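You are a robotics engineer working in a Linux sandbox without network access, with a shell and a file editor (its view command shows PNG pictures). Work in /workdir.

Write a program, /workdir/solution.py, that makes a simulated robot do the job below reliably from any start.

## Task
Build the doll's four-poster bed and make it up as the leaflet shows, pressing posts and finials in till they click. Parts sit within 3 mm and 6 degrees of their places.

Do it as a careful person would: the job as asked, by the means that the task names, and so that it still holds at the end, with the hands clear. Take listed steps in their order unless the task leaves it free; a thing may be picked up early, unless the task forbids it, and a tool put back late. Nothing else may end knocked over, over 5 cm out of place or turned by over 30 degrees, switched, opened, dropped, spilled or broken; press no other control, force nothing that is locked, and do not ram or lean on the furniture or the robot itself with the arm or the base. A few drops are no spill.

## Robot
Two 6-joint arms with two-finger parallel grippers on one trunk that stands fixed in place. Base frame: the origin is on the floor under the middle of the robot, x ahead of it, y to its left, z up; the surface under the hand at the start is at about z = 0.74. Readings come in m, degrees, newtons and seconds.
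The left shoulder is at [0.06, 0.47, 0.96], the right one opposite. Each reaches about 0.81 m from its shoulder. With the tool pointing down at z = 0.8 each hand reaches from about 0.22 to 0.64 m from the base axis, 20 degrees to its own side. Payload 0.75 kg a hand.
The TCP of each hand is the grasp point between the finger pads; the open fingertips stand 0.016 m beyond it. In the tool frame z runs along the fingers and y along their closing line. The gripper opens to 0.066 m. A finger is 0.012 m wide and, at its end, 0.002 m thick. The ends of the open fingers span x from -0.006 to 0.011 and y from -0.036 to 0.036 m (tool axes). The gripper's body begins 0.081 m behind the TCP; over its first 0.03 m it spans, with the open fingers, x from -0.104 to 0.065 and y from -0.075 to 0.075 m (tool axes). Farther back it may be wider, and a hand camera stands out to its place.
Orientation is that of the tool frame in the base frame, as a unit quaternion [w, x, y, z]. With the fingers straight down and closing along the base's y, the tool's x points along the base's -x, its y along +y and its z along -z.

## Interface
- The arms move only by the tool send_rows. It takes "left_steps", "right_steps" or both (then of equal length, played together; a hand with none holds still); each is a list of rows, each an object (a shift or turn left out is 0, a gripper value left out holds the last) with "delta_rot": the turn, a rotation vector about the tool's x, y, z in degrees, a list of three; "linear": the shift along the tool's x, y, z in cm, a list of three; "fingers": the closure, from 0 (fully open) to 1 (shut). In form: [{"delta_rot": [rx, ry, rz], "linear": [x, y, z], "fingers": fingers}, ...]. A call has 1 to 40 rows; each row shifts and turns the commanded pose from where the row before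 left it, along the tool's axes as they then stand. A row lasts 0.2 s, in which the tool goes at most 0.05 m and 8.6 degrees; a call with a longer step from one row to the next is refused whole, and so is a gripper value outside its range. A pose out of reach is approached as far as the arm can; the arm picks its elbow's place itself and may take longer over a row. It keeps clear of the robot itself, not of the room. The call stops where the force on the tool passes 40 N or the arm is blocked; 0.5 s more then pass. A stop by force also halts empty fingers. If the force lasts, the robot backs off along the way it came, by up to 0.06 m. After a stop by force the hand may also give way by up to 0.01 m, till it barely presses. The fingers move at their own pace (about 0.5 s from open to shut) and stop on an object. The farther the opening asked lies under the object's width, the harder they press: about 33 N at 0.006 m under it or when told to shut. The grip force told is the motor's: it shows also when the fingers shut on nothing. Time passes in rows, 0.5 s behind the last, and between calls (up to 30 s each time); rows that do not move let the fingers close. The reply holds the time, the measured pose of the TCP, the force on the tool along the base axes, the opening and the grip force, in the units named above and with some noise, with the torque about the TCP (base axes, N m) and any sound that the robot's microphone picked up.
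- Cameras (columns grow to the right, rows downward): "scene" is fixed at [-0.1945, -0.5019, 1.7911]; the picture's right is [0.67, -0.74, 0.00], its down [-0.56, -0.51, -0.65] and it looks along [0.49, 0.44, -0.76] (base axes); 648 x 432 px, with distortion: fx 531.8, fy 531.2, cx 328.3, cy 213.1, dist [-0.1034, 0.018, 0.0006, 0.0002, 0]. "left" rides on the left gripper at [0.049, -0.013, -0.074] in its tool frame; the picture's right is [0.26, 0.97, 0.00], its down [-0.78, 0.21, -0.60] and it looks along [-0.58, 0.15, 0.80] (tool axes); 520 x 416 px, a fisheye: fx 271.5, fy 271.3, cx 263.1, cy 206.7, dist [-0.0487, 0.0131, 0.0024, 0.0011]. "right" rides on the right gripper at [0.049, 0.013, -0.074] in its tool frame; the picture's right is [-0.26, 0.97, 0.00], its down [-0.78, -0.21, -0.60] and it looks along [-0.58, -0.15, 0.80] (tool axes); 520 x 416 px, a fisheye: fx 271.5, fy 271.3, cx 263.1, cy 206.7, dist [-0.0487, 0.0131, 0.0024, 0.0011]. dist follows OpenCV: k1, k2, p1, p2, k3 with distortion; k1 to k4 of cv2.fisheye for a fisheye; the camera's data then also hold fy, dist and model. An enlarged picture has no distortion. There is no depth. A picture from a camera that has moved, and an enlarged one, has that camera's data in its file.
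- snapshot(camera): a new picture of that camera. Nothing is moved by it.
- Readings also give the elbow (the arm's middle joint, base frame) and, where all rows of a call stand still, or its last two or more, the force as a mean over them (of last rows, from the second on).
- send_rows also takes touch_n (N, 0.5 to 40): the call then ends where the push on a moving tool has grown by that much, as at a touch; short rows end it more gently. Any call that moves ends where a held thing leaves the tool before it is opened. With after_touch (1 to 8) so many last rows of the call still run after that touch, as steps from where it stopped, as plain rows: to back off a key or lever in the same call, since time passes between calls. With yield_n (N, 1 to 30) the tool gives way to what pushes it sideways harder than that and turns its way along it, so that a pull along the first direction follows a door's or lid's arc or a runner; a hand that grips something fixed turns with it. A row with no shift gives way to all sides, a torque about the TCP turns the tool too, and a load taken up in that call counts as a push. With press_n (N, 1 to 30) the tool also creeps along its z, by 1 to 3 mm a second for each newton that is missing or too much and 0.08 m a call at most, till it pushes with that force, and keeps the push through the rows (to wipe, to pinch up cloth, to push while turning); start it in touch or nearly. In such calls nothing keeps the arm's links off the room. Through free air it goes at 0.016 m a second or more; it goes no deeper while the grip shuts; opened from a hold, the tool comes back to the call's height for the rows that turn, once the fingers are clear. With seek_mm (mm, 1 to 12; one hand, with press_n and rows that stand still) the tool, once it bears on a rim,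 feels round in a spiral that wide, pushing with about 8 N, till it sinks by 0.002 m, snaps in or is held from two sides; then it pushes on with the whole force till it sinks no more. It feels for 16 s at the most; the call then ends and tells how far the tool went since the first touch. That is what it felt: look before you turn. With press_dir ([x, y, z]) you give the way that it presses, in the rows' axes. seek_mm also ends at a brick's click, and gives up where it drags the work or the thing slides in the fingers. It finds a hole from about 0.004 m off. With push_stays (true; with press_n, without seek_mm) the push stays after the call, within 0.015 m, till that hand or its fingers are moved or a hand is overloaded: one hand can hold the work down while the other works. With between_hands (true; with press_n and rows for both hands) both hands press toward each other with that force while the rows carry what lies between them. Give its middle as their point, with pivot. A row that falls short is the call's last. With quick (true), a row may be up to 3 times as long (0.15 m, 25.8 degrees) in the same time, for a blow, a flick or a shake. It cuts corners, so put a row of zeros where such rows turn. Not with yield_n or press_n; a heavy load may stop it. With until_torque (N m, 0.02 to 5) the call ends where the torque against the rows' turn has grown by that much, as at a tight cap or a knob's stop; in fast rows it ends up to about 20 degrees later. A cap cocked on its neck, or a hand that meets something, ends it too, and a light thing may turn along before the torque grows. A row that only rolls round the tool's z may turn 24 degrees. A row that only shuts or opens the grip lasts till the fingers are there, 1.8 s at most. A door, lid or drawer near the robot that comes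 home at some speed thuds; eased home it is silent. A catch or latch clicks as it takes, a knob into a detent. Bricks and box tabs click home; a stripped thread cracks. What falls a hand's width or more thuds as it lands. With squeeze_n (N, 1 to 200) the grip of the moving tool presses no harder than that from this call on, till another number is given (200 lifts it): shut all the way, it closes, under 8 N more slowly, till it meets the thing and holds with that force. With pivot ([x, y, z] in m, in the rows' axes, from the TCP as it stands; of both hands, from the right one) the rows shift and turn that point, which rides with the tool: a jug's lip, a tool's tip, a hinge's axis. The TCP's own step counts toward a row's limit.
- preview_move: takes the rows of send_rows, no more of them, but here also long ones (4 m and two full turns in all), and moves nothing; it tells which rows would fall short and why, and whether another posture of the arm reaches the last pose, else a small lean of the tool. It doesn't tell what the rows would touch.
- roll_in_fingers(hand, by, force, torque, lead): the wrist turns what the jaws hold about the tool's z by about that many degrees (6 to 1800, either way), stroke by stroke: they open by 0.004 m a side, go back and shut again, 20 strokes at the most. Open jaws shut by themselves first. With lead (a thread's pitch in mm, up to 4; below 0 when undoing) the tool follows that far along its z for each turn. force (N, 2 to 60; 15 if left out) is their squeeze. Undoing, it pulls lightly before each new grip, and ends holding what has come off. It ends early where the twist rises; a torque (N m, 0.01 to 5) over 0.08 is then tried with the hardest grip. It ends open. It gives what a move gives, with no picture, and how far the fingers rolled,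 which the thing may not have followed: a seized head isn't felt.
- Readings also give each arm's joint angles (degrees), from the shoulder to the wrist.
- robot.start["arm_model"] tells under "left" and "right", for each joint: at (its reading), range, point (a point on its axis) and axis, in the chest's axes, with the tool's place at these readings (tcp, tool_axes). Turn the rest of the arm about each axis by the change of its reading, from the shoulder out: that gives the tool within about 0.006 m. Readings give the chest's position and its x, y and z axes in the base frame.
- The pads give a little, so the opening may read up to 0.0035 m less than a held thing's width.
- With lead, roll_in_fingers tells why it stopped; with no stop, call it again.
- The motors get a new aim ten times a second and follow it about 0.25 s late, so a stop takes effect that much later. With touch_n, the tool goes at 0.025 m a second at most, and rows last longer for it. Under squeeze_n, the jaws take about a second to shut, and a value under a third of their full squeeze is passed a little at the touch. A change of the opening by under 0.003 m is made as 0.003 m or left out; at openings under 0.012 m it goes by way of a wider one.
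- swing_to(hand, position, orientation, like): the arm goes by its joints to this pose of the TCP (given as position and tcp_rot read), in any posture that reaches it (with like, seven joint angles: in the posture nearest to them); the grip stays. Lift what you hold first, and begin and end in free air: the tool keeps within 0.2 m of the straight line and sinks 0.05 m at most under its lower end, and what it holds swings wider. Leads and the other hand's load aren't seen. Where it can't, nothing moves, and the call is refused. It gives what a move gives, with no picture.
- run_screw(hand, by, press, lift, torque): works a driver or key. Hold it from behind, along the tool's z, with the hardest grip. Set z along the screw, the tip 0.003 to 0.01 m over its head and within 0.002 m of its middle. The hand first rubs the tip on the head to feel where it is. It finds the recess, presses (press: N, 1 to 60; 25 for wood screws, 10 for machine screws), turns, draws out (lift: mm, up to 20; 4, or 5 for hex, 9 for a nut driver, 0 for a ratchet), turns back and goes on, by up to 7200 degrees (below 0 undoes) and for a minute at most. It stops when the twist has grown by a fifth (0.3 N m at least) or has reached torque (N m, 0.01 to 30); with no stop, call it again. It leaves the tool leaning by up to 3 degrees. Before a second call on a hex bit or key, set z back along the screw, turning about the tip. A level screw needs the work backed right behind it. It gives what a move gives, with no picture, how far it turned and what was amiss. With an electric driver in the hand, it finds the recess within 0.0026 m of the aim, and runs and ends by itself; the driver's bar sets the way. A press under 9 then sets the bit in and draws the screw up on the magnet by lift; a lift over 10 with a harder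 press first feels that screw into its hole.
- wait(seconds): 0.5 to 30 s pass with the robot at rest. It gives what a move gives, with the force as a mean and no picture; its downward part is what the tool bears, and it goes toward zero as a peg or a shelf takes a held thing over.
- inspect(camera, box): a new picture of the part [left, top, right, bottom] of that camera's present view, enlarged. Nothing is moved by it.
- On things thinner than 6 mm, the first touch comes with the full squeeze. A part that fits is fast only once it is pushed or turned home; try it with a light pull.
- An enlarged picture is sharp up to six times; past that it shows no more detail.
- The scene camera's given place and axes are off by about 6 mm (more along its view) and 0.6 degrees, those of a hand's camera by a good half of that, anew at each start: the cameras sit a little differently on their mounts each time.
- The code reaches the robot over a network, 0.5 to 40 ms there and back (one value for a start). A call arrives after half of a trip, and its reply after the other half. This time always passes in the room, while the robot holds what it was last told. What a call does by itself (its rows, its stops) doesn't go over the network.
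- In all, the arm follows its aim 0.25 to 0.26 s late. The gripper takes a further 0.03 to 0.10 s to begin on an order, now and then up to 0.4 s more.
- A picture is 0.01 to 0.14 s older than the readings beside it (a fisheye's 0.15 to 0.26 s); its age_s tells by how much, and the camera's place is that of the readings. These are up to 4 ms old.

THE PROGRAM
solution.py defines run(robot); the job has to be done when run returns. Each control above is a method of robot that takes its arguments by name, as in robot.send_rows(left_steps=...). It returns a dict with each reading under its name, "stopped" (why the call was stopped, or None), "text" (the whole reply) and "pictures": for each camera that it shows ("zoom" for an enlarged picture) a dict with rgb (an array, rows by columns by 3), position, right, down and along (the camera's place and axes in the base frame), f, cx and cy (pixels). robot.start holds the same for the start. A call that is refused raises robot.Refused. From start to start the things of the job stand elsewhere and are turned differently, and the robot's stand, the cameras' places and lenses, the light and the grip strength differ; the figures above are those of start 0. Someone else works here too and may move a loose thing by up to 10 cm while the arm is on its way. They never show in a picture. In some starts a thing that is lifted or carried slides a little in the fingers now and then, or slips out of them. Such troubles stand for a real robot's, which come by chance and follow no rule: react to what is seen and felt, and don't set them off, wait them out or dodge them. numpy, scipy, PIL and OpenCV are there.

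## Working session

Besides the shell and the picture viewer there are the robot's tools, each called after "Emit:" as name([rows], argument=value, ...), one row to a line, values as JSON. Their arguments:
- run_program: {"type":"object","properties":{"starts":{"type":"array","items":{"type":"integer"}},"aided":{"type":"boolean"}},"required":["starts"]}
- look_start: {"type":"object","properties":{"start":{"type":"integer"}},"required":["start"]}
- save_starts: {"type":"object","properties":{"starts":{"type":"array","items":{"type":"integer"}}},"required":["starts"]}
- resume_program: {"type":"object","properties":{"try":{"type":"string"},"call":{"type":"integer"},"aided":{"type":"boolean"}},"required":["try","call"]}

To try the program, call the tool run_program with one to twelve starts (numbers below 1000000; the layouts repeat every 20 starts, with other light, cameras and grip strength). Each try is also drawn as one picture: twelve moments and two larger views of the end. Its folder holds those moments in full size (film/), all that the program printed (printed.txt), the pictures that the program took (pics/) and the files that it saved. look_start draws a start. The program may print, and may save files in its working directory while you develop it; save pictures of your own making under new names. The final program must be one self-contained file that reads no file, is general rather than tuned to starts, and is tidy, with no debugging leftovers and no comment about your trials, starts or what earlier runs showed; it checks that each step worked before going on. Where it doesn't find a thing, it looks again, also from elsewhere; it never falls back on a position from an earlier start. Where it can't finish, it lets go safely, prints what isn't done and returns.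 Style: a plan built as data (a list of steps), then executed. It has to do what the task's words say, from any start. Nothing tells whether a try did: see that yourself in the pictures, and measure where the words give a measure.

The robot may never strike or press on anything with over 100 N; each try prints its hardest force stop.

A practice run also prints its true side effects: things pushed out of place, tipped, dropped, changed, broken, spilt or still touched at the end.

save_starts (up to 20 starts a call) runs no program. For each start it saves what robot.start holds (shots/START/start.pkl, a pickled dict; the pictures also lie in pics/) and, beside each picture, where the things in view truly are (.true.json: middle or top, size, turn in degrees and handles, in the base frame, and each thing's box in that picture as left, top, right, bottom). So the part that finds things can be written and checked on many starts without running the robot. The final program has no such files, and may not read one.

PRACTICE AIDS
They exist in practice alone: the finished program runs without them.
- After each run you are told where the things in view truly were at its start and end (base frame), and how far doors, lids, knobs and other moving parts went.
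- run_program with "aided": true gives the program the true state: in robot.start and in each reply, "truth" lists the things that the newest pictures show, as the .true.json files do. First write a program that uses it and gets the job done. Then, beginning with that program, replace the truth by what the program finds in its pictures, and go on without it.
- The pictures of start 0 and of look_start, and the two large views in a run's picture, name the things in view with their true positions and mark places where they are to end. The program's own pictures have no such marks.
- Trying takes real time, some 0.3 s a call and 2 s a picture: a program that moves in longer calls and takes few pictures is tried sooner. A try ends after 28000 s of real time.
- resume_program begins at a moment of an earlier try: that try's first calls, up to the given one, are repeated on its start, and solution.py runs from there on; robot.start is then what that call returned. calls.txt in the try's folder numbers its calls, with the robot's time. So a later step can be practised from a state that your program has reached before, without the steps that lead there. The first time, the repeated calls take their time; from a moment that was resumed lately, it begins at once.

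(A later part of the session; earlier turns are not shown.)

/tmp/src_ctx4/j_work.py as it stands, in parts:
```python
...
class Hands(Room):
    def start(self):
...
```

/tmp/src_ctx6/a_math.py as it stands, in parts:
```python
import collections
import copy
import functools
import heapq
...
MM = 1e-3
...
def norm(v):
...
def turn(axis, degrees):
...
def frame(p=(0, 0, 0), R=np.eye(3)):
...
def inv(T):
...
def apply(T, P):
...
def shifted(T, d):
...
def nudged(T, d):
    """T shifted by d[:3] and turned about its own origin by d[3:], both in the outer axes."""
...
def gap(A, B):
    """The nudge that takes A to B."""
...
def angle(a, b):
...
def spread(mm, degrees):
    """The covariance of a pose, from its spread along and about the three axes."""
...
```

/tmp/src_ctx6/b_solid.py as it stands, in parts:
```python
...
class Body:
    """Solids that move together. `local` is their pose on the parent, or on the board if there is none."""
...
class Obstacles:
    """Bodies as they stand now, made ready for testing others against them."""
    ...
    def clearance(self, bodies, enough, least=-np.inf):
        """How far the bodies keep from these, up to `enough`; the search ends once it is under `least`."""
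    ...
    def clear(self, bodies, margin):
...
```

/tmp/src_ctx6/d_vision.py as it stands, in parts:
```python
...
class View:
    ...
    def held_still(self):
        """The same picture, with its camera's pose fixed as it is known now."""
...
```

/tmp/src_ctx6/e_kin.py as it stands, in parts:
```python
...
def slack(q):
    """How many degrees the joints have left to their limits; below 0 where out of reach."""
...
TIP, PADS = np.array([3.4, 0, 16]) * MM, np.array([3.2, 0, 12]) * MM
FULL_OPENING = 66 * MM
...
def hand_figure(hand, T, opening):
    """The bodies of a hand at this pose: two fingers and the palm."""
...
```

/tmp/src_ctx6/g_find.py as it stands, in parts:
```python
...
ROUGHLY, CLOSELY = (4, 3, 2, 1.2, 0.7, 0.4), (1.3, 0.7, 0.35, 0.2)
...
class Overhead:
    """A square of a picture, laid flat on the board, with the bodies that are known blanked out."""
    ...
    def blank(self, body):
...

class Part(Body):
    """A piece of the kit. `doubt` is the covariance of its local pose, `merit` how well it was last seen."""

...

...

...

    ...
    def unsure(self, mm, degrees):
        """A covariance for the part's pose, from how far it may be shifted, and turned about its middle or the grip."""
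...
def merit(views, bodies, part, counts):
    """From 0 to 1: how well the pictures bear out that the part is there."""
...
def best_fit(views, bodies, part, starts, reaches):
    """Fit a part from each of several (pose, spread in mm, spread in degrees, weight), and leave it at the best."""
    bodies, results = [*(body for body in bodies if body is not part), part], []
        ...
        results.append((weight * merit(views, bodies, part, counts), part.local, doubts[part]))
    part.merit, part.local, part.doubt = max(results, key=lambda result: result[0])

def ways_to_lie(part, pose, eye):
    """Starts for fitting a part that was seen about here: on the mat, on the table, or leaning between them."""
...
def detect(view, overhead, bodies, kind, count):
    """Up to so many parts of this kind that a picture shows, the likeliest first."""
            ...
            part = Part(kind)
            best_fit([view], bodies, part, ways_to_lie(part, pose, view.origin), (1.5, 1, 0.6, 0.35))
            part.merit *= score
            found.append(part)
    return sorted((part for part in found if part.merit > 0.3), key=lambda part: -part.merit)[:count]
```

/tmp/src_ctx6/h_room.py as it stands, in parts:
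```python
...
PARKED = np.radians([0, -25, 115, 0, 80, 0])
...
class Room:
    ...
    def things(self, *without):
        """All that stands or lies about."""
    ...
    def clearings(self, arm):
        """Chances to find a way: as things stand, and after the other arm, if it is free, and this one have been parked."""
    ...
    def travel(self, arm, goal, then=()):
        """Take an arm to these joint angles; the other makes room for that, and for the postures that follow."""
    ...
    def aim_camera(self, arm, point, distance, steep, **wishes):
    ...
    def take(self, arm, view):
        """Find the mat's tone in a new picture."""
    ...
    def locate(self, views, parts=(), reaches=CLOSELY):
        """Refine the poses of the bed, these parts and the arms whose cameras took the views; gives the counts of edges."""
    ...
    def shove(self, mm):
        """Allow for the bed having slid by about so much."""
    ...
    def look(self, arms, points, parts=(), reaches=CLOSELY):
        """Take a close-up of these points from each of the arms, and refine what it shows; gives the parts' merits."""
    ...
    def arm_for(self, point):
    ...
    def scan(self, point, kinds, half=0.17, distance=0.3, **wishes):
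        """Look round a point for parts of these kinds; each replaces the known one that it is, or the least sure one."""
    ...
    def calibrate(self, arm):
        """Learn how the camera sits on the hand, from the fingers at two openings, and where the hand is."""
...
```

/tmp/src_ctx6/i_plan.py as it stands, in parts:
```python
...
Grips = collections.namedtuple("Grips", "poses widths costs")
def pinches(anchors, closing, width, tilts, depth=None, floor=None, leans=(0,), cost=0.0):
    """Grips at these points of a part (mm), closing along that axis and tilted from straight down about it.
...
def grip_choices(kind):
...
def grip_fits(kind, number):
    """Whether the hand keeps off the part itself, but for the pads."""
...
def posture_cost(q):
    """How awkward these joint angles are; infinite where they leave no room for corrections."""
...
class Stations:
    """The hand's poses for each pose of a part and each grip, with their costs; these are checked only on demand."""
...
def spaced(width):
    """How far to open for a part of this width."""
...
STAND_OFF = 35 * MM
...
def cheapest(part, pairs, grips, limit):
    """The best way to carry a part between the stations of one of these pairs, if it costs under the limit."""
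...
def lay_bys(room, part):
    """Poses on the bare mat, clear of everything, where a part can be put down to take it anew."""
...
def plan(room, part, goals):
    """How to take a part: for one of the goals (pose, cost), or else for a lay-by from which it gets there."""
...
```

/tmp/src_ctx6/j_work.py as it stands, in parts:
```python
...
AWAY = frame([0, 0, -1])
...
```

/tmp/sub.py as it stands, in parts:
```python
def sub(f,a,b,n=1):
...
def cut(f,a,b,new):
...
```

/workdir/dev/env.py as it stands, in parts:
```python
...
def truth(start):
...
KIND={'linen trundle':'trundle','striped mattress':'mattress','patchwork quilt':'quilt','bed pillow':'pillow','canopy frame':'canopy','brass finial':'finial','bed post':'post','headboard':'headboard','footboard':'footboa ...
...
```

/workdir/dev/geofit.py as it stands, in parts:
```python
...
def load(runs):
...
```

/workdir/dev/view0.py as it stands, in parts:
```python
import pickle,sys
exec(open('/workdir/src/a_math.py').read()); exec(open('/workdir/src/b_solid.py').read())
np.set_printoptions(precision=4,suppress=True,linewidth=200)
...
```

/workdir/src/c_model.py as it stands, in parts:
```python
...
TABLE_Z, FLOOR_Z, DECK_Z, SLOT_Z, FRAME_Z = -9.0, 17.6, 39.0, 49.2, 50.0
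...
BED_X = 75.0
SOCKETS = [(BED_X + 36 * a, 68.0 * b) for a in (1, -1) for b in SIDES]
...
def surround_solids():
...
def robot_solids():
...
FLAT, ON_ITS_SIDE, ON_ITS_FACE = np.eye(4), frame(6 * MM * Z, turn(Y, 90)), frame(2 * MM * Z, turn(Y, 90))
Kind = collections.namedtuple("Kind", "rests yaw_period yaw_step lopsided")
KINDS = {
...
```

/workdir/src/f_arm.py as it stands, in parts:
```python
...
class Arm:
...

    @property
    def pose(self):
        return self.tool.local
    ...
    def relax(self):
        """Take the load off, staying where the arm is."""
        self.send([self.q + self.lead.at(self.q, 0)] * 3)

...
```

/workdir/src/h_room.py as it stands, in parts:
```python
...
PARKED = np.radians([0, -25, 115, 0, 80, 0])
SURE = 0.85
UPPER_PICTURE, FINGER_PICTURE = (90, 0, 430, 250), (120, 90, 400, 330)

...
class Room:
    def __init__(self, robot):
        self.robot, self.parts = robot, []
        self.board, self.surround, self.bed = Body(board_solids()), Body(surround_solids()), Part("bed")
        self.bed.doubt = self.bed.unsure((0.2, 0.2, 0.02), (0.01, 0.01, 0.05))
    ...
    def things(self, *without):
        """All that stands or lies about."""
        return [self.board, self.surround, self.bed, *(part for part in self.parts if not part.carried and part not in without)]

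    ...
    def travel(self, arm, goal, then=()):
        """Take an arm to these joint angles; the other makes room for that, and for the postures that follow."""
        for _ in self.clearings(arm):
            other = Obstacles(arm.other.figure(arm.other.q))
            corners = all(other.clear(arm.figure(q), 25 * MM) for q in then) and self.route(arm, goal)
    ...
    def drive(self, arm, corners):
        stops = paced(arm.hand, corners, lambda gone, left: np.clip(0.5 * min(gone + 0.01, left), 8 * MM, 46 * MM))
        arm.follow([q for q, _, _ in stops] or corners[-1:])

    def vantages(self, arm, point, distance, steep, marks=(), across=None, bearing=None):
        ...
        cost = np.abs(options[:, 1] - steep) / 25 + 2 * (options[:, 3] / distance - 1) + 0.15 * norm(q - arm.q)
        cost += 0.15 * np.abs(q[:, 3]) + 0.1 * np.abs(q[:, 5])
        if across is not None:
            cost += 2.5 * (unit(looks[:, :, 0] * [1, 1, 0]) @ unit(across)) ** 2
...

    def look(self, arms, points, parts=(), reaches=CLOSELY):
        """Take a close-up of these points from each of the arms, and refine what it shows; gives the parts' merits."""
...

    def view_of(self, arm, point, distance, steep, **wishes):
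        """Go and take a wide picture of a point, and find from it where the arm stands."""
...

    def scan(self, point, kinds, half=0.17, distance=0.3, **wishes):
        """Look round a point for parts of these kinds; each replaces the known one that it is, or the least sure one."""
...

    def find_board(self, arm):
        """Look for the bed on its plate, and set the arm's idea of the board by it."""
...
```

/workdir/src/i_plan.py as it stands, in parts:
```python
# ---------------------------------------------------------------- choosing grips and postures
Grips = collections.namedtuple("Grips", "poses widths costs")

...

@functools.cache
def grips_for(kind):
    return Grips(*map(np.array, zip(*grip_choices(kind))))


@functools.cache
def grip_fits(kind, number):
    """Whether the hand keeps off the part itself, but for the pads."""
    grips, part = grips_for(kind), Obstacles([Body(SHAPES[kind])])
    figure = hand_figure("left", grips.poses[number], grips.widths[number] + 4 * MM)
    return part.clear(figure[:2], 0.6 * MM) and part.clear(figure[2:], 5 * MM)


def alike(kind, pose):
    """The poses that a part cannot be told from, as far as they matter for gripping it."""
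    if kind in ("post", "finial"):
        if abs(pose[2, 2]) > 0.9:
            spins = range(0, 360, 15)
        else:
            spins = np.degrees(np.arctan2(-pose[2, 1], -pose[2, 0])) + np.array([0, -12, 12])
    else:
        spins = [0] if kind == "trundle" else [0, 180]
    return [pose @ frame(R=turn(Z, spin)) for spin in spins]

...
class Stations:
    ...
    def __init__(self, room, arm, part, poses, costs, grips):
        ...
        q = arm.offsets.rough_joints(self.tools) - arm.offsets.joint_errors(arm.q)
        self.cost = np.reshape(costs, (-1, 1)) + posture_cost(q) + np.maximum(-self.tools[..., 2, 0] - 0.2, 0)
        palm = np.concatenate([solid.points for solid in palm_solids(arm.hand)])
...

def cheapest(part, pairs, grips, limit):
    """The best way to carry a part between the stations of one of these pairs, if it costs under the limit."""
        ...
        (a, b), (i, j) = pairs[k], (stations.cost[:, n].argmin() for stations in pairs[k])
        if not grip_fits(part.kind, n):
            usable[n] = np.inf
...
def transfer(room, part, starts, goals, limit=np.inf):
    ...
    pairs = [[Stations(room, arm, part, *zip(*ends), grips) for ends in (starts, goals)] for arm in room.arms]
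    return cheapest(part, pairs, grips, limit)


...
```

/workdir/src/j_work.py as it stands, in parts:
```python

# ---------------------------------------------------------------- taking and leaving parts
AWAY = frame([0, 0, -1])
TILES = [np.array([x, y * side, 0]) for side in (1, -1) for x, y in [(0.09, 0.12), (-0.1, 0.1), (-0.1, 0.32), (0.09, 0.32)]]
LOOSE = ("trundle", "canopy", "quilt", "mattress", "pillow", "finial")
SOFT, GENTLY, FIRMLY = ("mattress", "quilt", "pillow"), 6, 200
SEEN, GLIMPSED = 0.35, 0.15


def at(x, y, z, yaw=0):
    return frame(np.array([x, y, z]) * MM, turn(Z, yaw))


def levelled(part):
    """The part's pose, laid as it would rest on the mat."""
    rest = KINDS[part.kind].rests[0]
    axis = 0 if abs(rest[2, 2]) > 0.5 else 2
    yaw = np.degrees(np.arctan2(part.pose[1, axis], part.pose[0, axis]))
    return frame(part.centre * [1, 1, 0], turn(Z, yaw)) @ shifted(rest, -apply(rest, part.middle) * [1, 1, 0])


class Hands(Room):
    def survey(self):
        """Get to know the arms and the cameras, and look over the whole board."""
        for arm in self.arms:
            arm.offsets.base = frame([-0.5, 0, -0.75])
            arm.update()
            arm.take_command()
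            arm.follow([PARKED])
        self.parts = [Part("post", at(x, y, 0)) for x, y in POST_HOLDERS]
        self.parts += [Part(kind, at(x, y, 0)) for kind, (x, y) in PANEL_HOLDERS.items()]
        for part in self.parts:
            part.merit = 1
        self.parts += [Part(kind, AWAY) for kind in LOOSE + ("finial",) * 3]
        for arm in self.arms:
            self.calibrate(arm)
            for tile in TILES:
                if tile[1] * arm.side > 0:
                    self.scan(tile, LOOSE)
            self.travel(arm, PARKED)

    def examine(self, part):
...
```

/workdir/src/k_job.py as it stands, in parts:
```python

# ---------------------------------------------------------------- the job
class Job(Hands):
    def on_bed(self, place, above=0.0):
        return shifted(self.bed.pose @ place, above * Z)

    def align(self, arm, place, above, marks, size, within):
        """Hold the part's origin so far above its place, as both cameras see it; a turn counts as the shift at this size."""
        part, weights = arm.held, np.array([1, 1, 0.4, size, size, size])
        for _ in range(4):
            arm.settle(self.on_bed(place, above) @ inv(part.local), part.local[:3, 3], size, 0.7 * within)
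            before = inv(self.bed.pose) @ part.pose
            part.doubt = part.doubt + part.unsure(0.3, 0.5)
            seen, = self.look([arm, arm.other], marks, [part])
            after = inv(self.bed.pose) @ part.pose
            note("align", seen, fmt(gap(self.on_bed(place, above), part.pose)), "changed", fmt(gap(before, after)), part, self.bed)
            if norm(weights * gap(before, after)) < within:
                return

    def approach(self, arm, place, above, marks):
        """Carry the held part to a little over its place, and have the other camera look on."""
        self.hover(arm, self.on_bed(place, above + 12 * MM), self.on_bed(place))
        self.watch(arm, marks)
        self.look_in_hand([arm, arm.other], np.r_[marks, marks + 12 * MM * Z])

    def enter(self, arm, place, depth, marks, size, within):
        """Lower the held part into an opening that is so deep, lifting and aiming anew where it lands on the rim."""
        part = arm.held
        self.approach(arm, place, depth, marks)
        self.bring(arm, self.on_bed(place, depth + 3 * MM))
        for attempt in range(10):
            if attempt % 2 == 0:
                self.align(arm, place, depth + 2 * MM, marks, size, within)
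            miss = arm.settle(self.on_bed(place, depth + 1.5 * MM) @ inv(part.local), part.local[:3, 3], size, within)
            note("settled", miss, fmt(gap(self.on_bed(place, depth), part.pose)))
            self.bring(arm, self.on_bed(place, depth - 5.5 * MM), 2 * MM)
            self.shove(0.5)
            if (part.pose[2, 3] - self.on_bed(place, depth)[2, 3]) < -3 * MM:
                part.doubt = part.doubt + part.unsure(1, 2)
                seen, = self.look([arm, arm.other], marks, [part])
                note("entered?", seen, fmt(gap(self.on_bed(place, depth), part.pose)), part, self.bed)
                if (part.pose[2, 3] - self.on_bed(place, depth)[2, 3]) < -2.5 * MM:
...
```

```bash
cd /workdir; cat > /tmp/e2.py <<'E'
exec(open('/tmp/sub.py').read())
sub('src/a_math.py','import collections\n','import collections\nimport contextlib\n')
sub('src/f_arm.py','''        self.send([self.q + self.lead.at(self.q, 0)] * 3)''','''        self.send([self.q + self.lead.at(self.q, 0)], rest=2)''')
# ---- Part
cut('src/g_find.py','class Part(Body):','''    @property
    def centre''','''AWAY = frame([0, 0, -1])


class Part(Body):
    """A piece of the kit. `doubt` is the covariance of its local pose, `merit` how well it was last seen."""

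    def __init__(self, kind, pose=AWAY, merit=0):
        super().__init__(SHAPES[kind], pose)
        self.kind, self.doubt, self.merit, self.placed = kind, spread(1, 1), merit, False
        self.home, self.trace = pose, None
        self.corners = np.concatenate([solid.points for solid in self.solids])
        self.middle = (self.corners.min(0) + self.corners.max(0)) / 2

    def lose(self):
        """Give up the part's pose, and keep only the spot on the board over which it was."""
        self.trace = self.centre * [1, 1, 0]
        self.local, self.merit = AWAY, 0

''')
# ---- room
sub('src/h_room.py','''Body(surround_solids()), Part("bed")''','''Body(surround_solids()), Part("bed", np.eye(4))
        self.deck = robot_solids()''')
sub('src/h_room.py','''        return [self.board, self.surround, self.bed, *(part for part in self.parts if not part.carried and part not in without)]''',
'''        return [self.board, self.surround, Body(self.deck, self.arms[0].offsets.foot()), self.bed,
                *(part for part in self.parts if not part.carried and part not in without)]''')
sub('src/h_room.py','''        for _ in self.clearings(arm):
            other = Obstacles''','''        arm.goal = goal
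        for _ in self.clearings(arm):
            other = Obstacles''')
sub('src/h_room.py','''        arm.follow([q for q, _, _ in stops] or corners[-1:])''','''        arm.goal = corners[-1]
        arm.follow([q for q, _, _ in stops] or corners[-1:])''')
sub('src/h_room.py','''0.1 * np.abs(q[:, 5])
''','''0.1 * np.abs(q[:, 5]) + arm.reluctance(q)
''')
cut('src/h_room.py','    def look(self','    def view_of','''    def look(self, arms, points, part, reaches=CLOSELY, others=()):
        """Take a close-up of these points from each of the arms, and refine what it shows; gives the part's merit.

        Where the part shows poorly, it is also tried in the other poses.
        """
        arms[0].call(self.robot.wait, seconds=0.5)
        views = [arm.close_up(points) for arm in arms]
        counts = self.locate([self.take(arm, view) for arm, view in zip(arms, views)], [part], reaches)
        seen = merit(views, self.bodies(), part, counts)
        if len(others) and seen < 0.6 * part.merit:
            starts = [(part.local, 0.5, 1, 1), *((pose, 3, 6, 0.8) for pose in others)]
            seen = best_fit([view.held_still() for view in views], self.bodies(), part, starts, ROUGHLY[1:])
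        return seen

''')
cut('src/h_room.py','    def scan(self','    def find_board','''    def scan(self, point, parts, phantoms=(), **wishes):
        """Look round a point for these parts; each find replaces the one that it is, or else the least sure one."""
        view = self.view_of(self.arm_for(point), point, 0.3, 75, **wishes)
        bodies = [body for body in self.bodies() if body not in parts]
        overhead = Overhead(view, bodies, point, 0.17)
        for phantom in phantoms:
            overhead.blank(phantom)
        for kind in dict.fromkeys(part.kind for part in parts):
            wanted = [part for part in parts if part.kind == kind]
            for found in detect(view, overhead, bodies, kind, len(wanted)):
                part = min(wanted, key=lambda part: (norm(part.centre - found.centre) > 12 * MM, part.merit))
                if found.merit > part.merit:
                    part.local, part.doubt, part.merit = found.local, found.doubt, found.merit
                    wanted.remove(part)
                if found.merit > 0.45:
                    overhead.blank(found)

''')
sub('src/h_room.py','SURE = 0.85\n','')
sub('src/g_find.py','''    """Fit a part from each of several (pose, spread in mm, spread in degrees, weight), and leave it at the best."""''',
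'''    """Fit a part from each of several (pose, spread in mm, spread in degrees, weight); leave it at the best, and give its merit."""''')
sub('src/g_find.py','''    part.merit, part.local, part.doubt = max(results, key=lambda result: result[0])''','''    best, part.local, part.doubt = max(results, key=lambda result: result[0])
    return best''')
sub('src/g_find.py','''            best_fit([view], bodies, part, ways_to_lie(part, pose, view.origin), (1.5, 1, 0.6, 0.35))
            part.merit *= score
''','''            part.merit = score * best_fit([view], bodies, part, ways_to_lie(part, pose, view.origin), (1.5, 1, 0.6, 0.35))
''')
# ---- plan
sub('src/i_plan.py','''"poses widths costs")''','''"poses widths costs fits")''')
cut('src/i_plan.py','@functools.cache\ndef grips_for','def alike','''@functools.cache
def grips_for(kind):
    poses, widths, costs = map(np.array, zip(*grip_choices(kind)))
    part = Obstacles([Body(SHAPES[kind])])

    @functools.cache
    def fits(number):
        """Whether the hand keeps off the part itself, but for the pads."""
        figure = hand_figure("left", poses[number], widths[number] + 4 * MM)
        return part.clear(figure[:2], 0.6 * MM) and part.clear(figure[2:], 5 * MM)

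    return Grips(poses, widths, costs, fits)


def stances(poses, width, costs):
    """Poses of the hand on a part that are known to fit it."""
    return Grips(np.array(poses), np.full(len(poses), width), np.array(costs, float), lambda number: True)


''')
sub('src/i_plan.py','''posture_cost(q) + np.maximum(''','''posture_cost(q) + arm.reluctance(q) + np.maximum(''')
sub('src/i_plan.py','def cheapest(part, pairs, grips, limit):','def cheapest(pairs, grips, limit=np.inf):')
sub('src/i_plan.py','if not grip_fits(part.kind, n):','if not grips.fits(n):')
sub('src/i_plan.py','''    return cheapest(part, pairs, grips, limit)
''','''    return cheapest(pairs, grips, limit)


def station(room, arms, part, goals, grips):
    """The best way for one of these arms to stand on a part in one of these (pose, cost)."""
    return cheapest([2 * [Stations(room, arm, part, *zip(*goals), grips)] for arm in arms], grips)


def leaving(room, arm, goals):
    """The best of these (pose, cost) in which an arm can leave its part, as it holds it now."""
    return station(room, [arm], arm.held, goals, stances([inv(arm.held.local)], arm.opening, [0]))
''')
# ---- work
open('/workdir/src/j_work.py','w').write('''

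# ---------------------------------------------------------------- taking and leaving parts
TILES = [np.array([x, y * side, 0]) for side in (1, -1) for x, y in [(0.09, 0.12), (-0.1, 0.1), (-0.1, 0.32), (0.09, 0.32)]]
LOOSE = ("trundle", "canopy", "quilt", "mattress", "pillow", "finial", "finial", "finial", "finial")
SOFT, GENTLY, FIRMLY = ("mattress", "quilt", "pillow"), 6, 200
SURE, SEEN, LIKELY, GLIMPSED = 0.85, 0.35, 0.25, 0.15


def at(x, y, z, yaw=0):
    return frame(np.array([x, y, z]) * MM, turn(Z, yaw))


def levelled(part):
    """The part's pose, laid as it would rest on the mat."""
    rest = KINDS[part.kind].rests[0]
    axis = 0 if abs(rest[2, 2]) > 0.5 else 2
    yaw = np.degrees(np.arctan2(part.pose[1, axis], part.pose[0, axis]))
    return frame(part.centre * [1, 1, 0], turn(Z, yaw)) @ shifted(rest, -apply(rest, part.middle) * [1, 1, 0])


def apart(part, A, B):
    """How far two poses of a part lie apart, in mm and degrees; a round one's turn about its axis does not count."""
    turned_by = angle(A[:3, 2], B[:3, 2]) if part.kind in ROUND else np.degrees(norm(gap(A, B)[3:]))
    return norm(apply(A, part.middle) - apply(B, part.middle)) / MM, turned_by


def endings(kind, place):
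    """The poses in which a part may be left at its place, with their costs; a soft one may still lean on its near edge."""
    if kind not in SOFT:
        return [(pose, 0) for pose in alike(kind, place)]
    edge = apply(place, SHAPES[kind][0].points[:, 0].min() * X)
    return [(frame(edge + MM * Z, turn(place[:3, 1], -tilt)) @ shifted(pose, -edge), tilt / 10)
            for pose in alike(kind, place) for tilt in range(0, 21, 4)]


class Hands(Room):
    setbacks = 0

    def survey(self):
        """Get to know the arms and the cameras, and look over the whole board."""
        for arm in self.arms:
            arm.offsets.base = frame([-0.5, 0, -0.75])
            arm.update()
            arm.follow([PARKED])
        loose = [Part(kind) for kind in LOOSE]
        self.parts = [*(Part("post", at(x, y, 0), 1) for x, y in POST_HOLDERS),
                      *(Part(kind, at(x, y, 0), 1) for kind, (x, y) in PANEL_HOLDERS.items()), *loose]
        for arm in self.arms:
            self.calibrate(arm)
            for tile in TILES:
                if tile[1] * arm.side > 0:
                    self.scan(tile, [part for part in loose if part.merit < SURE])
            self.travel(arm, PARKED)

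    def examine(self, part):
        """Look at a part that lies or stands free, from two sides, and find just how it lies; tells whether it is there."""
        arm, centre, marks, views = self.arm_for(part.centre), part.centre, part.marks, []
        for _ in range(2):
            across = (centre - views[0].origin) * [1, 1, 0] * 2 if views else None
            self.view_of(arm, centre, 0.16 + 0.7 * norm(marks - centre).max(), 48, marks=marks, across=across)
            views.append(self.take(arm, arm.close_up(marks, 25)).held_still())
        starts = [(part.pose, (3, 3, 1), 3, 1)]
        if centre[2] < 12 * MM:
            starts += ways_to_lie(part, levelled(part), views[0].origin)[-4:]
        part.merit = best_fit(views, self.things(), part, starts, (2, 1.2, 0.6, 0.3))
        part.doubt = part.doubt + part.unsure(0.7, 0.5)
        note("examined", float(part.merit), part)
        return part.merit > SEEN

    def find(self, part, place):
        """Make sure of a part: where it was last seen, else round there, else all over the board and from other sides."""
        if part.merit:
            if self.examine(part):
                return
            part.lose()
        else:
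            for pose in (part.home, self.bed.pose @ place) if part.trace is not None else ():
                if norm((apply(pose, part.middle) - part.trace)[:2]) < 15 * MM:
                    part.local = pose
                    if self.examine(part):
                        return
        spots = TILES if part.trace is None else [part.trace, *sorted(TILES, key=lambda tile: norm(tile - part.trace))]
        phantoms = []
        for bearing, spot in itertools.product((None, Y, -Y), spots):
            part.local, part.merit = AWAY, 0
            self.scan(spot, [part], phantoms, bearing=bearing)
            if part.merit:
                if self.examine(part):
                    return
                phantoms.append(Part(part.kind, part.pose))
        part.local, part.merit = AWAY, 0
        raise Trouble(f"the {part.kind} is nowhere to be seen")

    def take_up(self, part, way):
        arm, grip = way.arm, inv(way.start) @ way.take
        part.local = part.home = way.start
        arm.grip(spaced(way.width))
        self.travel(arm, arm.offsets.joints(way.take @ frame(-STAND_OFF * Z)), [arm.offsets.joints(way.take)])
        around = apply(way.take, PADS) + 0.03 * np.r_[np.eye(3), -np.eye(3)]
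        for back, marks in ((14 * MM, np.r_[around, part.marks]), (0, around)):
            seen = self.look([arm], marks, part)
            note("seen", seen, part)
            if seen < (LIKELY if back and not self.setbacks else GLIMPSED):
                raise Trouble(f"the {part.kind} is not where it was")
            arm.move(part.pose @ grip @ frame(-back * Z))
        miss = arm.settle(part.pose @ grip, TIP, 0.02, 1.0 * MM, tries=3)
        arm.grip(0, GENTLY if part.kind in SOFT else FIRMLY)
        note("gripped", miss, arm.opening, way.width)
        if not max(way.width - 5 * MM, 0.3 * way.width) < arm.opening < way.width + 3 * MM:
            raise Trouble(f"the {part.kind} is not in the fingers")
        part.local, part.parent = inv(arm.pose) @ part.pose, arm.tool
        part.local = shifted(part.local, -apply(part.local @ grip, PADS)[1] * Y)
        arm.held, arm.hold, arm.hold_opening, arm.clicked = part, part.local, arm.opening, False
        arm.move(shifted(arm.pose, 25 * MM * Z), free=False)
        self.look_in_hand([arm], part.marks)

    def look_in_hand(self, arms, marks):
        """See how the part lies in the first arm's fingers, where it may have slid."""
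        arm, part = arms[0], arms[0].held
        part.doubt = part.unsure((1.5, 0.4, 1.5), (3, 6, 1.5))
        slides = [frame(PADS + slide, turn(Y, degrees)) @ shifted(part.local, -PADS)
                  for slide in 6 * MM * np.array([0 * X, X, -X, Z]) for degrees in (0, -14, 14, -30, 30)]
        seen = self.look(arms, marks, part, ROUGHLY[1:], slides)
        note("in hand", seen, part, self.bed)
        if seen < GLIMPSED:
            part.local = arm.hold
            raise Trouble(f"the {part.kind} does not show in the fingers")
        off, turned_by = apart(part, arm.hold, part.local)
        if off > 5 or turned_by > 8:
            arm.hold = part.local
            raise Trouble(f"the {part.kind} has slid in the fingers")

    def hover(self, arm, pose, then):
        """Carry the held part to this pose, on its way to that one."""
        tool = inv(arm.held.local)
        self.travel(arm, arm.offsets.joints(pose @ tool), [arm.offsets.joints(then @ tool)])

    def bring(self, arm, pose, step=4 * MM):
        """Move the held part straight to this pose; it may touch things on the way."""
        arm.move(pose @ inv(arm.held.local), step, free=False)
        note("brought", fmt(gap(pose, arm.held.pose)), force(arm))

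    def watch(self, arm, marks):
        """Bring the other arm's camera to see these points from another side."""
        centre = marks.mean(0)
        across = (centre - arm.camera.pose[:3, 3]) * [1, 1, 0]
        self.view_of(arm.other, centre, 0.16 + 0.7 * norm(marks - centre).max(), 35, marks=marks, across=across)

    def let_go(self, arm):
        """Open the fingers and draw them back."""
        if arm.held:
            part = arm.release()
            part.doubt = part.unsure(2, 3)
        arm.grip(min(arm.opening + 9 * MM, FULL_OPENING))
        arm.move(arm.pose @ frame(-STAND_OFF * Z), free=False)

    def set_down(self, arm, pose):
        self.hover(arm, shifted(pose, 15 * MM * Z), pose)
        with contextlib.suppress(Trouble):
            self.look_in_hand([arm], arm.held.marks)
        if arm.held:
            self.bring(arm, shifted(pose, -0.5 * MM * Z))
            self.let_go(arm)

    def put_aside(self, arm):
        """Lay the held part on the bare mat, as flat as the present grip allows."""
        part, goals = arm.held, []
        for (pose, cost), tilt in itertools.product(lay_bys(self, part), range(-75, 76, 15)):
            middle = apply(pose, part.middle)
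            pose = frame(middle, turn(pose[:3, 1], tilt)) @ shifted(pose, -middle)
            pose = shifted(pose, -apply(pose, part.corners)[:, 2].min() * Z)
            goals += [(pose @ frame(R=turn(Z, spin)), cost + abs(tilt) / 15) for spin in KINDS[part.kind].spins]
        way = leaving(self, arm, goals)
        if way is None:
            raise Trouble(f"there is no room to put the {part.kind} down")
        self.set_down(arm, way.goal)
        if part.merit:
            part.local = levelled(part)

    def fetch(self, part, place):
        """Take up a part so that it can go to this place on the bed; gives the arm and the pose that it is to take there."""
        for arm in self.arms:
            if arm.held:
                way = self.setbacks % 3 and leaving(self, arm, endings(part.kind, self.bed.pose @ place))
                if way:
                    return arm, inv(self.bed.pose) @ way.goal
                self.put_aside(arm)
        for _ in range(3):
            self.find(part, place)
            way, final = plan(self, part, endings(part.kind, self.bed.pose @ place))
            note("plan", way.arm.hand, float(way.cost), final, round(angle(way.take[:3, 2], -Z)), round(angle(way.leave[:3, 2], -Z)))
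            ending = inv(self.bed.pose) @ way.goal
            self.take_up(part, way)
            if final:
                return way.arm, ending
            self.set_down(way.arm, way.goal)
        raise Trouble(f"the {part.kind} cannot be taken the right way")

    def withdraw(self):
        """Get the hands off whatever they may touch."""
        for arm in self.arms:
            with contextlib.suppress(Trouble):
                if not Obstacles(self.things()).clear(arm.figure(arm.q), 6 * MM):
                    arm.relax()
                    if arm.held and not arm.clicked:
                        arm.move(shifted(arm.pose, 20 * MM * Z), free=False)
                    else:
                        self.let_go(arm)
''')
sub('src/i_plan.py','''    if kind in ("post", "finial"):
        if abs(pose[2, 2]) > 0.9:
            spins = range(0, 360, 15)
        else:
            spins = np.degrees(np.arctan2(-pose[2, 1], -pose[2, 0])) + np.array([0, -12, 12])
    else:
        spins = [0] if kind == "trundle" else [0, 180]
''','''    spins = KINDS[kind].spins
    if kind in ROUND and abs(pose[2, 2]) > 0.9:
        spins = range(0, 360, 15)
    elif kind in ROUND:
        spins = np.degrees(np.arctan2(-pose[2, 1], -pose[2, 0])) + np.array(spins)
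''')
cut('src/c_model.py','Kind = coll',None,'''ROUND = ("post", "finial")
Kind = collections.namedtuple("Kind", "rests spins yaw_period yaw_step lopsided")
KINDS = {
    "trundle": Kind([FLAT], [0], 360, 12, False),
    "canopy": Kind([FLAT], [0, 180], 180, 6, False),
    "quilt": Kind([FLAT], [0, 180], 180, 12, False),
    "mattress": Kind([FLAT], [0, 180], 180, 9, False),
    "pillow": Kind([FLAT], [0, 180], 180, 15, False),
    "finial": Kind([ON_ITS_SIDE], [0, -12, 12], 360, 30, True),
    "post": Kind([ON_ITS_SIDE], [0, -12, 12], 360, 8, True),
    "headboard": Kind([ON_ITS_FACE], [0, 180], 360, 12, True),
    "footboard": Kind([ON_ITS_FACE], [0, 180], 360, 12, True),
}
''')
# ---- job
open('/workdir/src/k_job.py','w').write('''

# ---------------------------------------------------------------- the job
# For parts that go into an opening: its depth, points round it, the part's size there, and the miss allowed; all in mm.
Fit = collections.namedtuple("Fit", "depth marks size within")
SLOT = Fit(11.2, list(itertools.product([0], (-30, 30), (11, 30))), 27, 0.45)
FITS = {
    "headboard": SLOT,
    "footboard": SLOT,
    "post": Fit(10.6, list(itertools.product((-9, 9), (-9, 9), (10, 35))), 15, 0.7),
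    "canopy": Fit(7.7, list(itertools.product((-36, 36), (-68, 68), (-5, 25))), 70, 0.9),
    "finial": Fit(7.8, list(itertools.product((-9, 9), (-9, 9), (7, 35))), 15, 0.7),
}
EDGE = np.array([-4.8, 0, 7]) * MM
PRESSES = (8, 13, 18, 24, 30, 36)
ATTEMPTS = 8


class Job(Hands):
    def on_bed(self, place, above=0.0):
        return shifted(self.bed.pose @ place, above * Z)

    def approach(self, arm, place, above, marks):
        """Carry the held part to a little over its place, and have the other camera look on."""
        self.hover(arm, self.on_bed(place, above + 12 * MM), self.on_bed(place))
        self.watch(arm, marks)
        self.look_in_hand([arm, arm.other], np.r_[marks, marks + 12 * MM * Z])

    def align(self, arm, place, above, marks, size, within):
        """Hold the part's origin so far above its place, as both cameras see it; a turn counts as the shift at this size."""
        part, weights = arm.held, np.array([1, 1, 0.4, size, size, size])
        for _ in range(4):
            arm.settle(self.on_bed(place, above) @ inv(part.local), part.local[:3, 3], size, 0.7 * within)
            before = inv(self.bed.pose) @ part.pose
            part.doubt = part.doubt + part.unsure(0.3, 0.5)
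            seen = self.look([arm, arm.other], marks, part)
            after = inv(self.bed.pose) @ part.pose
            note("align", seen, fmt(gap(self.on_bed(place, above), part.pose)), "changed", fmt(gap(before, after)), part, self.bed)
            if seen < GLIMPSED:
                raise Trouble(f"the {part.kind} does not show over its place")
            if norm(weights * gap(before, after)) < within:
                return

    def insert(self, arm, place):
        """Lower the held part into its opening, lifting it and aiming anew where it lands on the rim."""
        part = arm.held
        depth, marks, size, within = (np.multiply(value, MM) for value in FITS[part.kind])
        marks = apply(self.on_bed(place), marks)
        self.approach(arm, place, depth, marks)
        self.bring(arm, self.on_bed(place, depth + 3 * MM))
        for attempt in range(8):
            if attempt % 2 == 0:
                self.align(arm, place, depth + 2 * MM, marks, size, within)
            miss = arm.settle(self.on_bed(place, depth + 1.5 * MM) @ inv(part.local), part.local[:3, 3], size, within)
            note("settled", miss, fmt(gap(self.on_bed(place, depth), part.pose)))
            self.bring(arm, self.on_bed(place, depth - 5.5 * MM), 2 * MM)
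            self.shove(0.5)
            part.doubt = part.doubt + part.unsure(1, 2)
            if self.height(part, place) < depth - 3 * MM:
                seen = self.look([arm, arm.other], marks, part)
                note("entered?", seen, fmt(gap(self.on_bed(place, depth), part.pose)), part, self.bed)
                if self.height(part, place) < depth - 2.5 * MM:
                    self.bring(arm, shifted(part.pose, -(self.height(part, place) + 1.5 * MM) * Z), 3 * MM)
                    arm.relax()
                    return self.let_go(arm)
            self.bring(arm, self.on_bed(place, depth + 2.5 * MM))
        raise Trouble(f"the {part.kind} does not go in")

    def height(self, part, place):
        return part.pose[2, 3] - self.on_bed(place)[2, 3]

    def lay_on(self, arm, place):
        part, marks = arm.held, Part(arm.held.kind, self.on_bed(place)).marks
        above = 10 * MM if part.kind == "mattress" else 3 * MM
        self.approach(arm, place, above, marks)
        self.align(arm, place, above, marks, 0.03, 1.0 * MM)
        arm.settle(self.on_bed(place, above) @ inv(part.local), part.local[:3, 3], 0.03, 0.8 * MM)
        self.bring(arm, self.on_bed(place))
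        self.let_go(arm)

    def set_before(self, arm, place):
        """Put the trundle on the plate, with its nose just under the bed."""
        part, before = arm.held, shifted(place, -74 * MM * X)
        self.hover(arm, self.on_bed(before, 12 * MM), self.on_bed(place))
        self.look_in_hand([arm], np.r_[part.marks, apply(self.on_bed(place), part.corners)])
        self.bring(arm, self.on_bed(before, 3 * MM))
        arm.settle(self.on_bed(before, 2.5 * MM) @ inv(part.local), part.local[:3, 3], 0.05, 1.2 * MM, 3)
        self.bring(arm, self.on_bed(shifted(place, -56 * MM * X), 0.5 * MM))
        self.let_go(arm)

    def push_under(self, part, place):
        """Push the trundle home with the fingertips, one on each side of its knob."""
        front, poses = part.solids[0].points, []
        for grip, _, _ in pinches([(-37.3, 0, 9.3)], Y, 10, range(-50, 1, 10), floor=6):
            tips = np.concatenate([apply(finger.pose, finger.solids[0].wire) for finger in hand_figure("left", grip, 0.04)[:2]])
            poses.append(shifted(grip, (front[:, 0].min() - tips[tips[:, 2] < front[:, 2].max(), 0].max()) * X))
        grips = stances(poses, 0.04, np.zeros(len(poses)))
        way = cheapest([[Stations(self, arm, part, [pose], [0], grips) for pose in (part.pose, self.on_bed(place))]
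                        for arm in self.arms], grips)
        if way is None:
            raise Trouble("no hand can push the trundle")
        arm, stance = way.arm, inv(way.start) @ way.take
        arm.grip(way.width)
        self.travel(arm, arm.offsets.joints(part.pose @ shifted(stance, 4 * MM * (Z - X))), [arm.offsets.joints(way.leave)])
        self.make_sure(arm, part)
        arm.move(part.pose @ shifted(stance, -2 * MM * X))
        for short in np.array([25, 5, 0]) * MM:
            if (inv(self.on_bed(place)) @ part.pose)[0, 3] < -short - 0.7 * MM:
                stop = self.on_bed(shifted(place, -short * X))
                arm.move(stop @ stance, 5 * MM, free=False)
                part.local, part.doubt = stop, part.unsure((2, 2, 0.1), (0.1, 0.1, 2))
                self.shove(1)
                self.make_sure(arm, part)
                note("pushed", short, fmt(gap(stop @ stance, arm.pose)), fmt(gap(stop, part.pose)), part, self.bed)
                stance = shifted(stance, np.clip((inv(part.pose) @ arm.pose - stance)[0, 3], -2 * MM, 2 * MM) * X)
        arm.move(shifted(arm.pose, -15 * MM * X) @ frame(-20 * MM * Z), free=False)
        self.check(part, place)

    def press_home(self, part, place):
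        """Bear on the top of a part that stands in its hole, with the lower edge of the shut fingers, till it clicks."""
        if not any(arm.clicked for arm in self.arms):
            top, tilts = part.corners[:, 2].max() * Z, np.array([70, 64, 76, 58, 82])
            poses = [frame(top, turn(Y, 180 - tilt) @ turn(Z, 180)) @ frame(-EDGE) for tilt in tilts]
            way = station(self, self.arms, part, endings(part.kind, self.on_bed(place)), stances(poses, 0, abs(tilts - 70) / 20))
            if way is None:
                raise Trouble(f"no hand can press on the {part.kind}")
            arm = way.arm
            note("press plan", arm.hand, float(way.cost), round(angle(way.take[:3, 2], -Z)))
            arm.grip(0, FIRMLY)
            self.travel(arm, arm.offsets.joints(shifted(way.take, 10 * MM * Z)), [arm.offsets.joints(way.take)])
            self.make_sure(arm, part)
            stance = shifted(way.take, apply(part.pose, top) - apply(way.take, EDGE))
            arm.move(shifted(stance, 3 * MM * Z), 3 * MM)
            miss = arm.settle(shifted(stance, 2.5 * MM * Z), EDGE, 0.01, 1.3 * MM, 3)
            note("over top", miss)
            for newtons in PRESSES:
                if not arm.clicked:
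                    arm.press(stance, EDGE, -newtons * Z)
                    note("pressed", newtons, fmt(gap(stance @ frame(EDGE), arm.pose @ frame(EDGE))), force(arm), arm.opening, part)
            arm.relax()
            arm.move(shifted(stance, 15 * MM * Z), free=False)
            self.shove(1.5)
            if not arm.clicked:
                raise Trouble(f"the {part.kind} did not click")
        part.local = place

    def make_sure(self, arm, part):
        """See that a part which was let go is still there."""
        seen = self.look([arm, arm.other] if part.kind in ROUND else [arm], part.marks, part, ROUGHLY[2:])
        note("there", seen, part, self.bed)
        if seen < GLIMPSED:
            part.begun = False
            raise Trouble(f"the {part.kind} is not where it was left")

    def check(self, part, place):
        """Make sure that a part which was let go sits in its place."""
        self.shove(1)
        goal = min(alike(part.kind, place), key=lambda pose: apart(part, self.on_bed(pose), part.pose)[1])
        part.local, part.doubt = self.on_bed(goal), part.unsure(2, 3)
        seen = self.look(self.arms, part.marks, part, ROUGHLY[2:])
        off, turned_by = apart(part, self.on_bed(goal), part.pose)
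        note("check", seen, round(off, 1), round(turned_by, 1), part, self.bed)
        if seen < GLIMPSED or off > 2.3 or turned_by > 4.5:
            part.begun = part.kind == "trundle"
            raise Trouble(f"the {part.kind} does not sit right")
        level = [1, 1, 0, 0, 0, 1] if part.kind in ("trundle", *SOFT) else 0
        part.local = nudged(goal, gap(goal, inv(self.bed.pose) @ part.pose) * level)

    def do(self, step):
        """Carry out a step, going at it anew after each trouble; tells whether it is done."""
        part = max((part for part in self.parts if part.kind == step.kind and not part.placed), key=lambda part: part.merit)
        part.begun = False
        for arm in self.arms:
            arm.shunned, arm.clicked = [], False
        for self.setbacks in range(ATTEMPTS):
            try:
                if not part.begun:
                    step.put(self, *self.fetch(part, step.place))
                    part.begun = True
                step.finish(self, part, step.place)
            except Trouble as trouble:
                print(f"Trouble: {trouble}.")
                for arm in self.arms:
                    arm.shunned += [] if arm.goal is None else [arm.goal]
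                self.withdraw()
            else:
                part.parent, part.placed, part.merit = self.bed, True, 1
                return True
        return False

    def wind_up(self):
        """Put down what is still held, and take the hands away."""
        for arm in self.arms:
            with contextlib.suppress(Trouble):
                if arm.held:
                    self.put_aside(arm)
            with contextlib.suppress(Trouble):
                self.travel(arm, PARKED)


Step = collections.namedtuple("Step", "kind place put finish")
PLAN = [
    Step("trundle", at(63.4, 0, FLOOR_Z), Job.set_before, Job.push_under),
    Step("headboard", at(BED_X, 68, 38, 90), Job.insert, Job.check),
    Step("footboard", at(BED_X, -68, 38, 90), Job.insert, Job.check),
    Step("mattress", at(BED_X, 0, DECK_Z), Job.lay_on, Job.check),
    Step("pillow", at(BED_X, 44.3, 57), Job.lay_on, Job.check),
    Step("quilt", at(BED_X, -16.3, 57), Job.lay_on, Job.check),
    *(Step("post", at(x, y, 39.4), Job.insert, Job.press_home) for x, y in SOCKETS),
    Step("canopy", at(BED_X, 0, 149.2), Job.insert, Job.check),
    *(Step("finial", at(x, y, 158.4), Job.insert, Job.press_home) for x, y in SOCKETS),
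]
''')
E
python3 /tmp/e2.py
cat > dev/kine.py <<'E'
# offline: the whole job without physics or vision, to test planning, routes and vantages on the true layouts
exec(open('/workdir/dev/env.py').read())
class Fake:
    class Refused(Exception): pass
    def __init__(s,start): s.start=pickle.load(open(f'/workdir/shots/{start}/start.pkl','rb'))
LOG=[]; VERB=os.environ.get('V')
def note(*a):
    if a[0] in('plan','press plan'): LOG.append((a[1][0] if a[0]=='plan' else 'p'+a[1][0])+f'{a[2]:.1f}'+(f'({a[4]}>{a[5]})' if a[0]=='plan' else ''))
    if a[0]=='plan': G['width']=None
def fmt(g): return ''
def force(a): return 0
G={}
def true_part(t,O):
    k=KIND[t['name']]; p=Part(k,merit=1); c=np.array(t['centre'])-O
    R=turn(Z,t['yaw']+90)
    if k=='finial': R=turn(Z,t['yaw'])@turn(Y,90)
    p.local=frame(c-R@p.middle,R)
    p.local[2,3]-=apply(p.local,p.corners)[:,2].min()+(.009 if c[2]<0.002 else 0)
    return p
def send(s,aims,rest=1):
    R=G['R']; G['calls']+=1
    for k,q in enumerate(aims):
        G['rows']+=1
        if slack(q)<-3: LOG.append('!limit')
        if k%2==0 and not G.get('press'):
            F=s.figure(q); c=Obstacles([b for b in R.things() if b is not G.get('part')]).clearance(F[:5],.002)
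            if c<-.0005: LOG.append(f'!hit{c*1e3:.1f}'); break
    s.q=s.aim=np.array(aims[-1]); s.update()
Arm.send=send
def grip(s,opening,squeeze=200):
    s.opening=G.pop('w',0) if opening==0 else opening; s.update(); G['calls']+=1
Arm.grip=grip
def press(s,T,point,force): s.clicked=True
Arm.press=press
Lead.at=lambda s,q,way: np.zeros(6)
Lead.learn=lambda *a: None
def settle(s,T,point,size,within,tries=6): s.move(T); return 0.
Arm.settle=settle
Room.look=lambda s,arms,points,part,*a: 1.
def view_of(s,arm,point,distance,steep,**w): s.aim_camera(arm,point,distance,steep,**w)
Room.view_of=view_of
def examine(s,part):
    arm,centre,marks,o=s.arm_for(part.centre),part.centre,part.marks,None
    for _ in range(2):
        s.view_of(arm,centre,.16+.7*norm(marks-centre).max(),48,marks=marks,across=None if o is None else (centre-o)*[1,1,0]*2); o=arm.camera.pose[:3,3]
    G['part']=part; return True
Hands.examine=examine
_t=Hands.take_up
def take_up(s,part,way): G['w']=way.width; _t(s,part,way)
Hands.take_up=take_up
import builtins
def print(*a,**k): LOG.append('<'+str(a[0])+'>')
def room_for(start):
    R=Job(Fake(start)); tr,O=truth(start); G.update(R=R,calls=0,rows=0)
    for a in R.arms: a.offsets.base=frame(-O); a.q=a.aim=PARKED; a.update()
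    R.parts=[true_part(t,O) for t in tr if t['name'] in KIND]
    for k,(x,y) in PANEL_HOLDERS.items():
        if not any(p.kind==k for p in R.parts): R.parts.append(Part(k,at(x,y,0),1))
    for x,y in POST_HOLDERS:
        if not any(norm(p.centre[:2]-[x*MM,y*MM])<.01 for p in R.parts): R.parts.append(Part('post',at(x,y,0),1))
    return R
def test(start):
    global ATTEMPTS; ATTEMPTS=3
    R=room_for(start); LOG.clear(); T0=time.time()
    for step in PLAN:
        LOG.append('|'+step.kind[:3])
        ps=[p for p in R.parts if p.kind==step.kind and not p.placed]
        if not ps: LOG.append('?'); continue
        if not R.do(step):
            LOG.append('FAIL'); p=ps[0]
            for a in R.arms:
                if a.held: a.release()
            p.local,p.parent,p.placed=step.place,R.bed,True
    R.wind_up()
    builtins.print(start,' '.join(LOG),G['calls'],G['rows'],round(time.time()-T0),flush=True)
if __name__=='__main__':
    import multiprocessing as mp
    with mp.Pool(2) as P: P.map(test,[int(a) for a in sys.argv[1:]] or range(20),1)
E
export OMP_NUM_THREADS=1 OPENBLAS_NUM_THREADS=1; time python3 dev/kine.py 1 13
```

```text
1 |tru r2.3(30>30) |hea l0.3(15>15) |foo r0.5(30>30) |mat l3.2(40>40) |pil l1.8(10>13) |qui l2.7(20>23) |pos r0.6(50>50) pr0.6 |pos r1.9(60>60) pl0.6 |pos r0.6(50>50) pr0.5 |pos r0.7(50>50) pl0.5 |can r1.2(20>20) |fin l2.4(23>70) pr0.5 |fin l1.5(0>90) pl0.5 |fin r1.5(0>90) pr0.5 |fin r1.4(20>70) pl0.5 346 2330 76
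13 |tru r1.6(40>40) |hea <Trouble: no grip brings the headboard to its place.> <Trouble: no grip brings the headboard to its place.> <Trouble: no grip brings the headboard to its place.> FAIL |foo r0.7(30>30) |mat l1.7(30>30) r5.4(21>25) |pil l0.5(30>30) r4.9(40>44) |qui <Trouble: no grip brings the quilt to its place.> <Trouble: no grip brings the quilt to its place.> <Trouble: no grip brings the quilt to its place.> FAIL |pos r0.6(50>50) pr0.6 |pos r2.7(60>60) pr2.9 |pos r0.6(50>50) pr0.5 |pos r0.7(50>50) pr0.7 |can r1.7(40>40) |fin l1.5(10>10) r1.8(20>70) pr0.6 |fin l1.5(16>10) l2.7(20>70) pr2.2 |fin r1.4(0>90) pr0.5 |fin r1.8(16>80) pr0.6 367 2457 77
real	1m18.733s
user	2m31.372s
sys	0m0.413s
```

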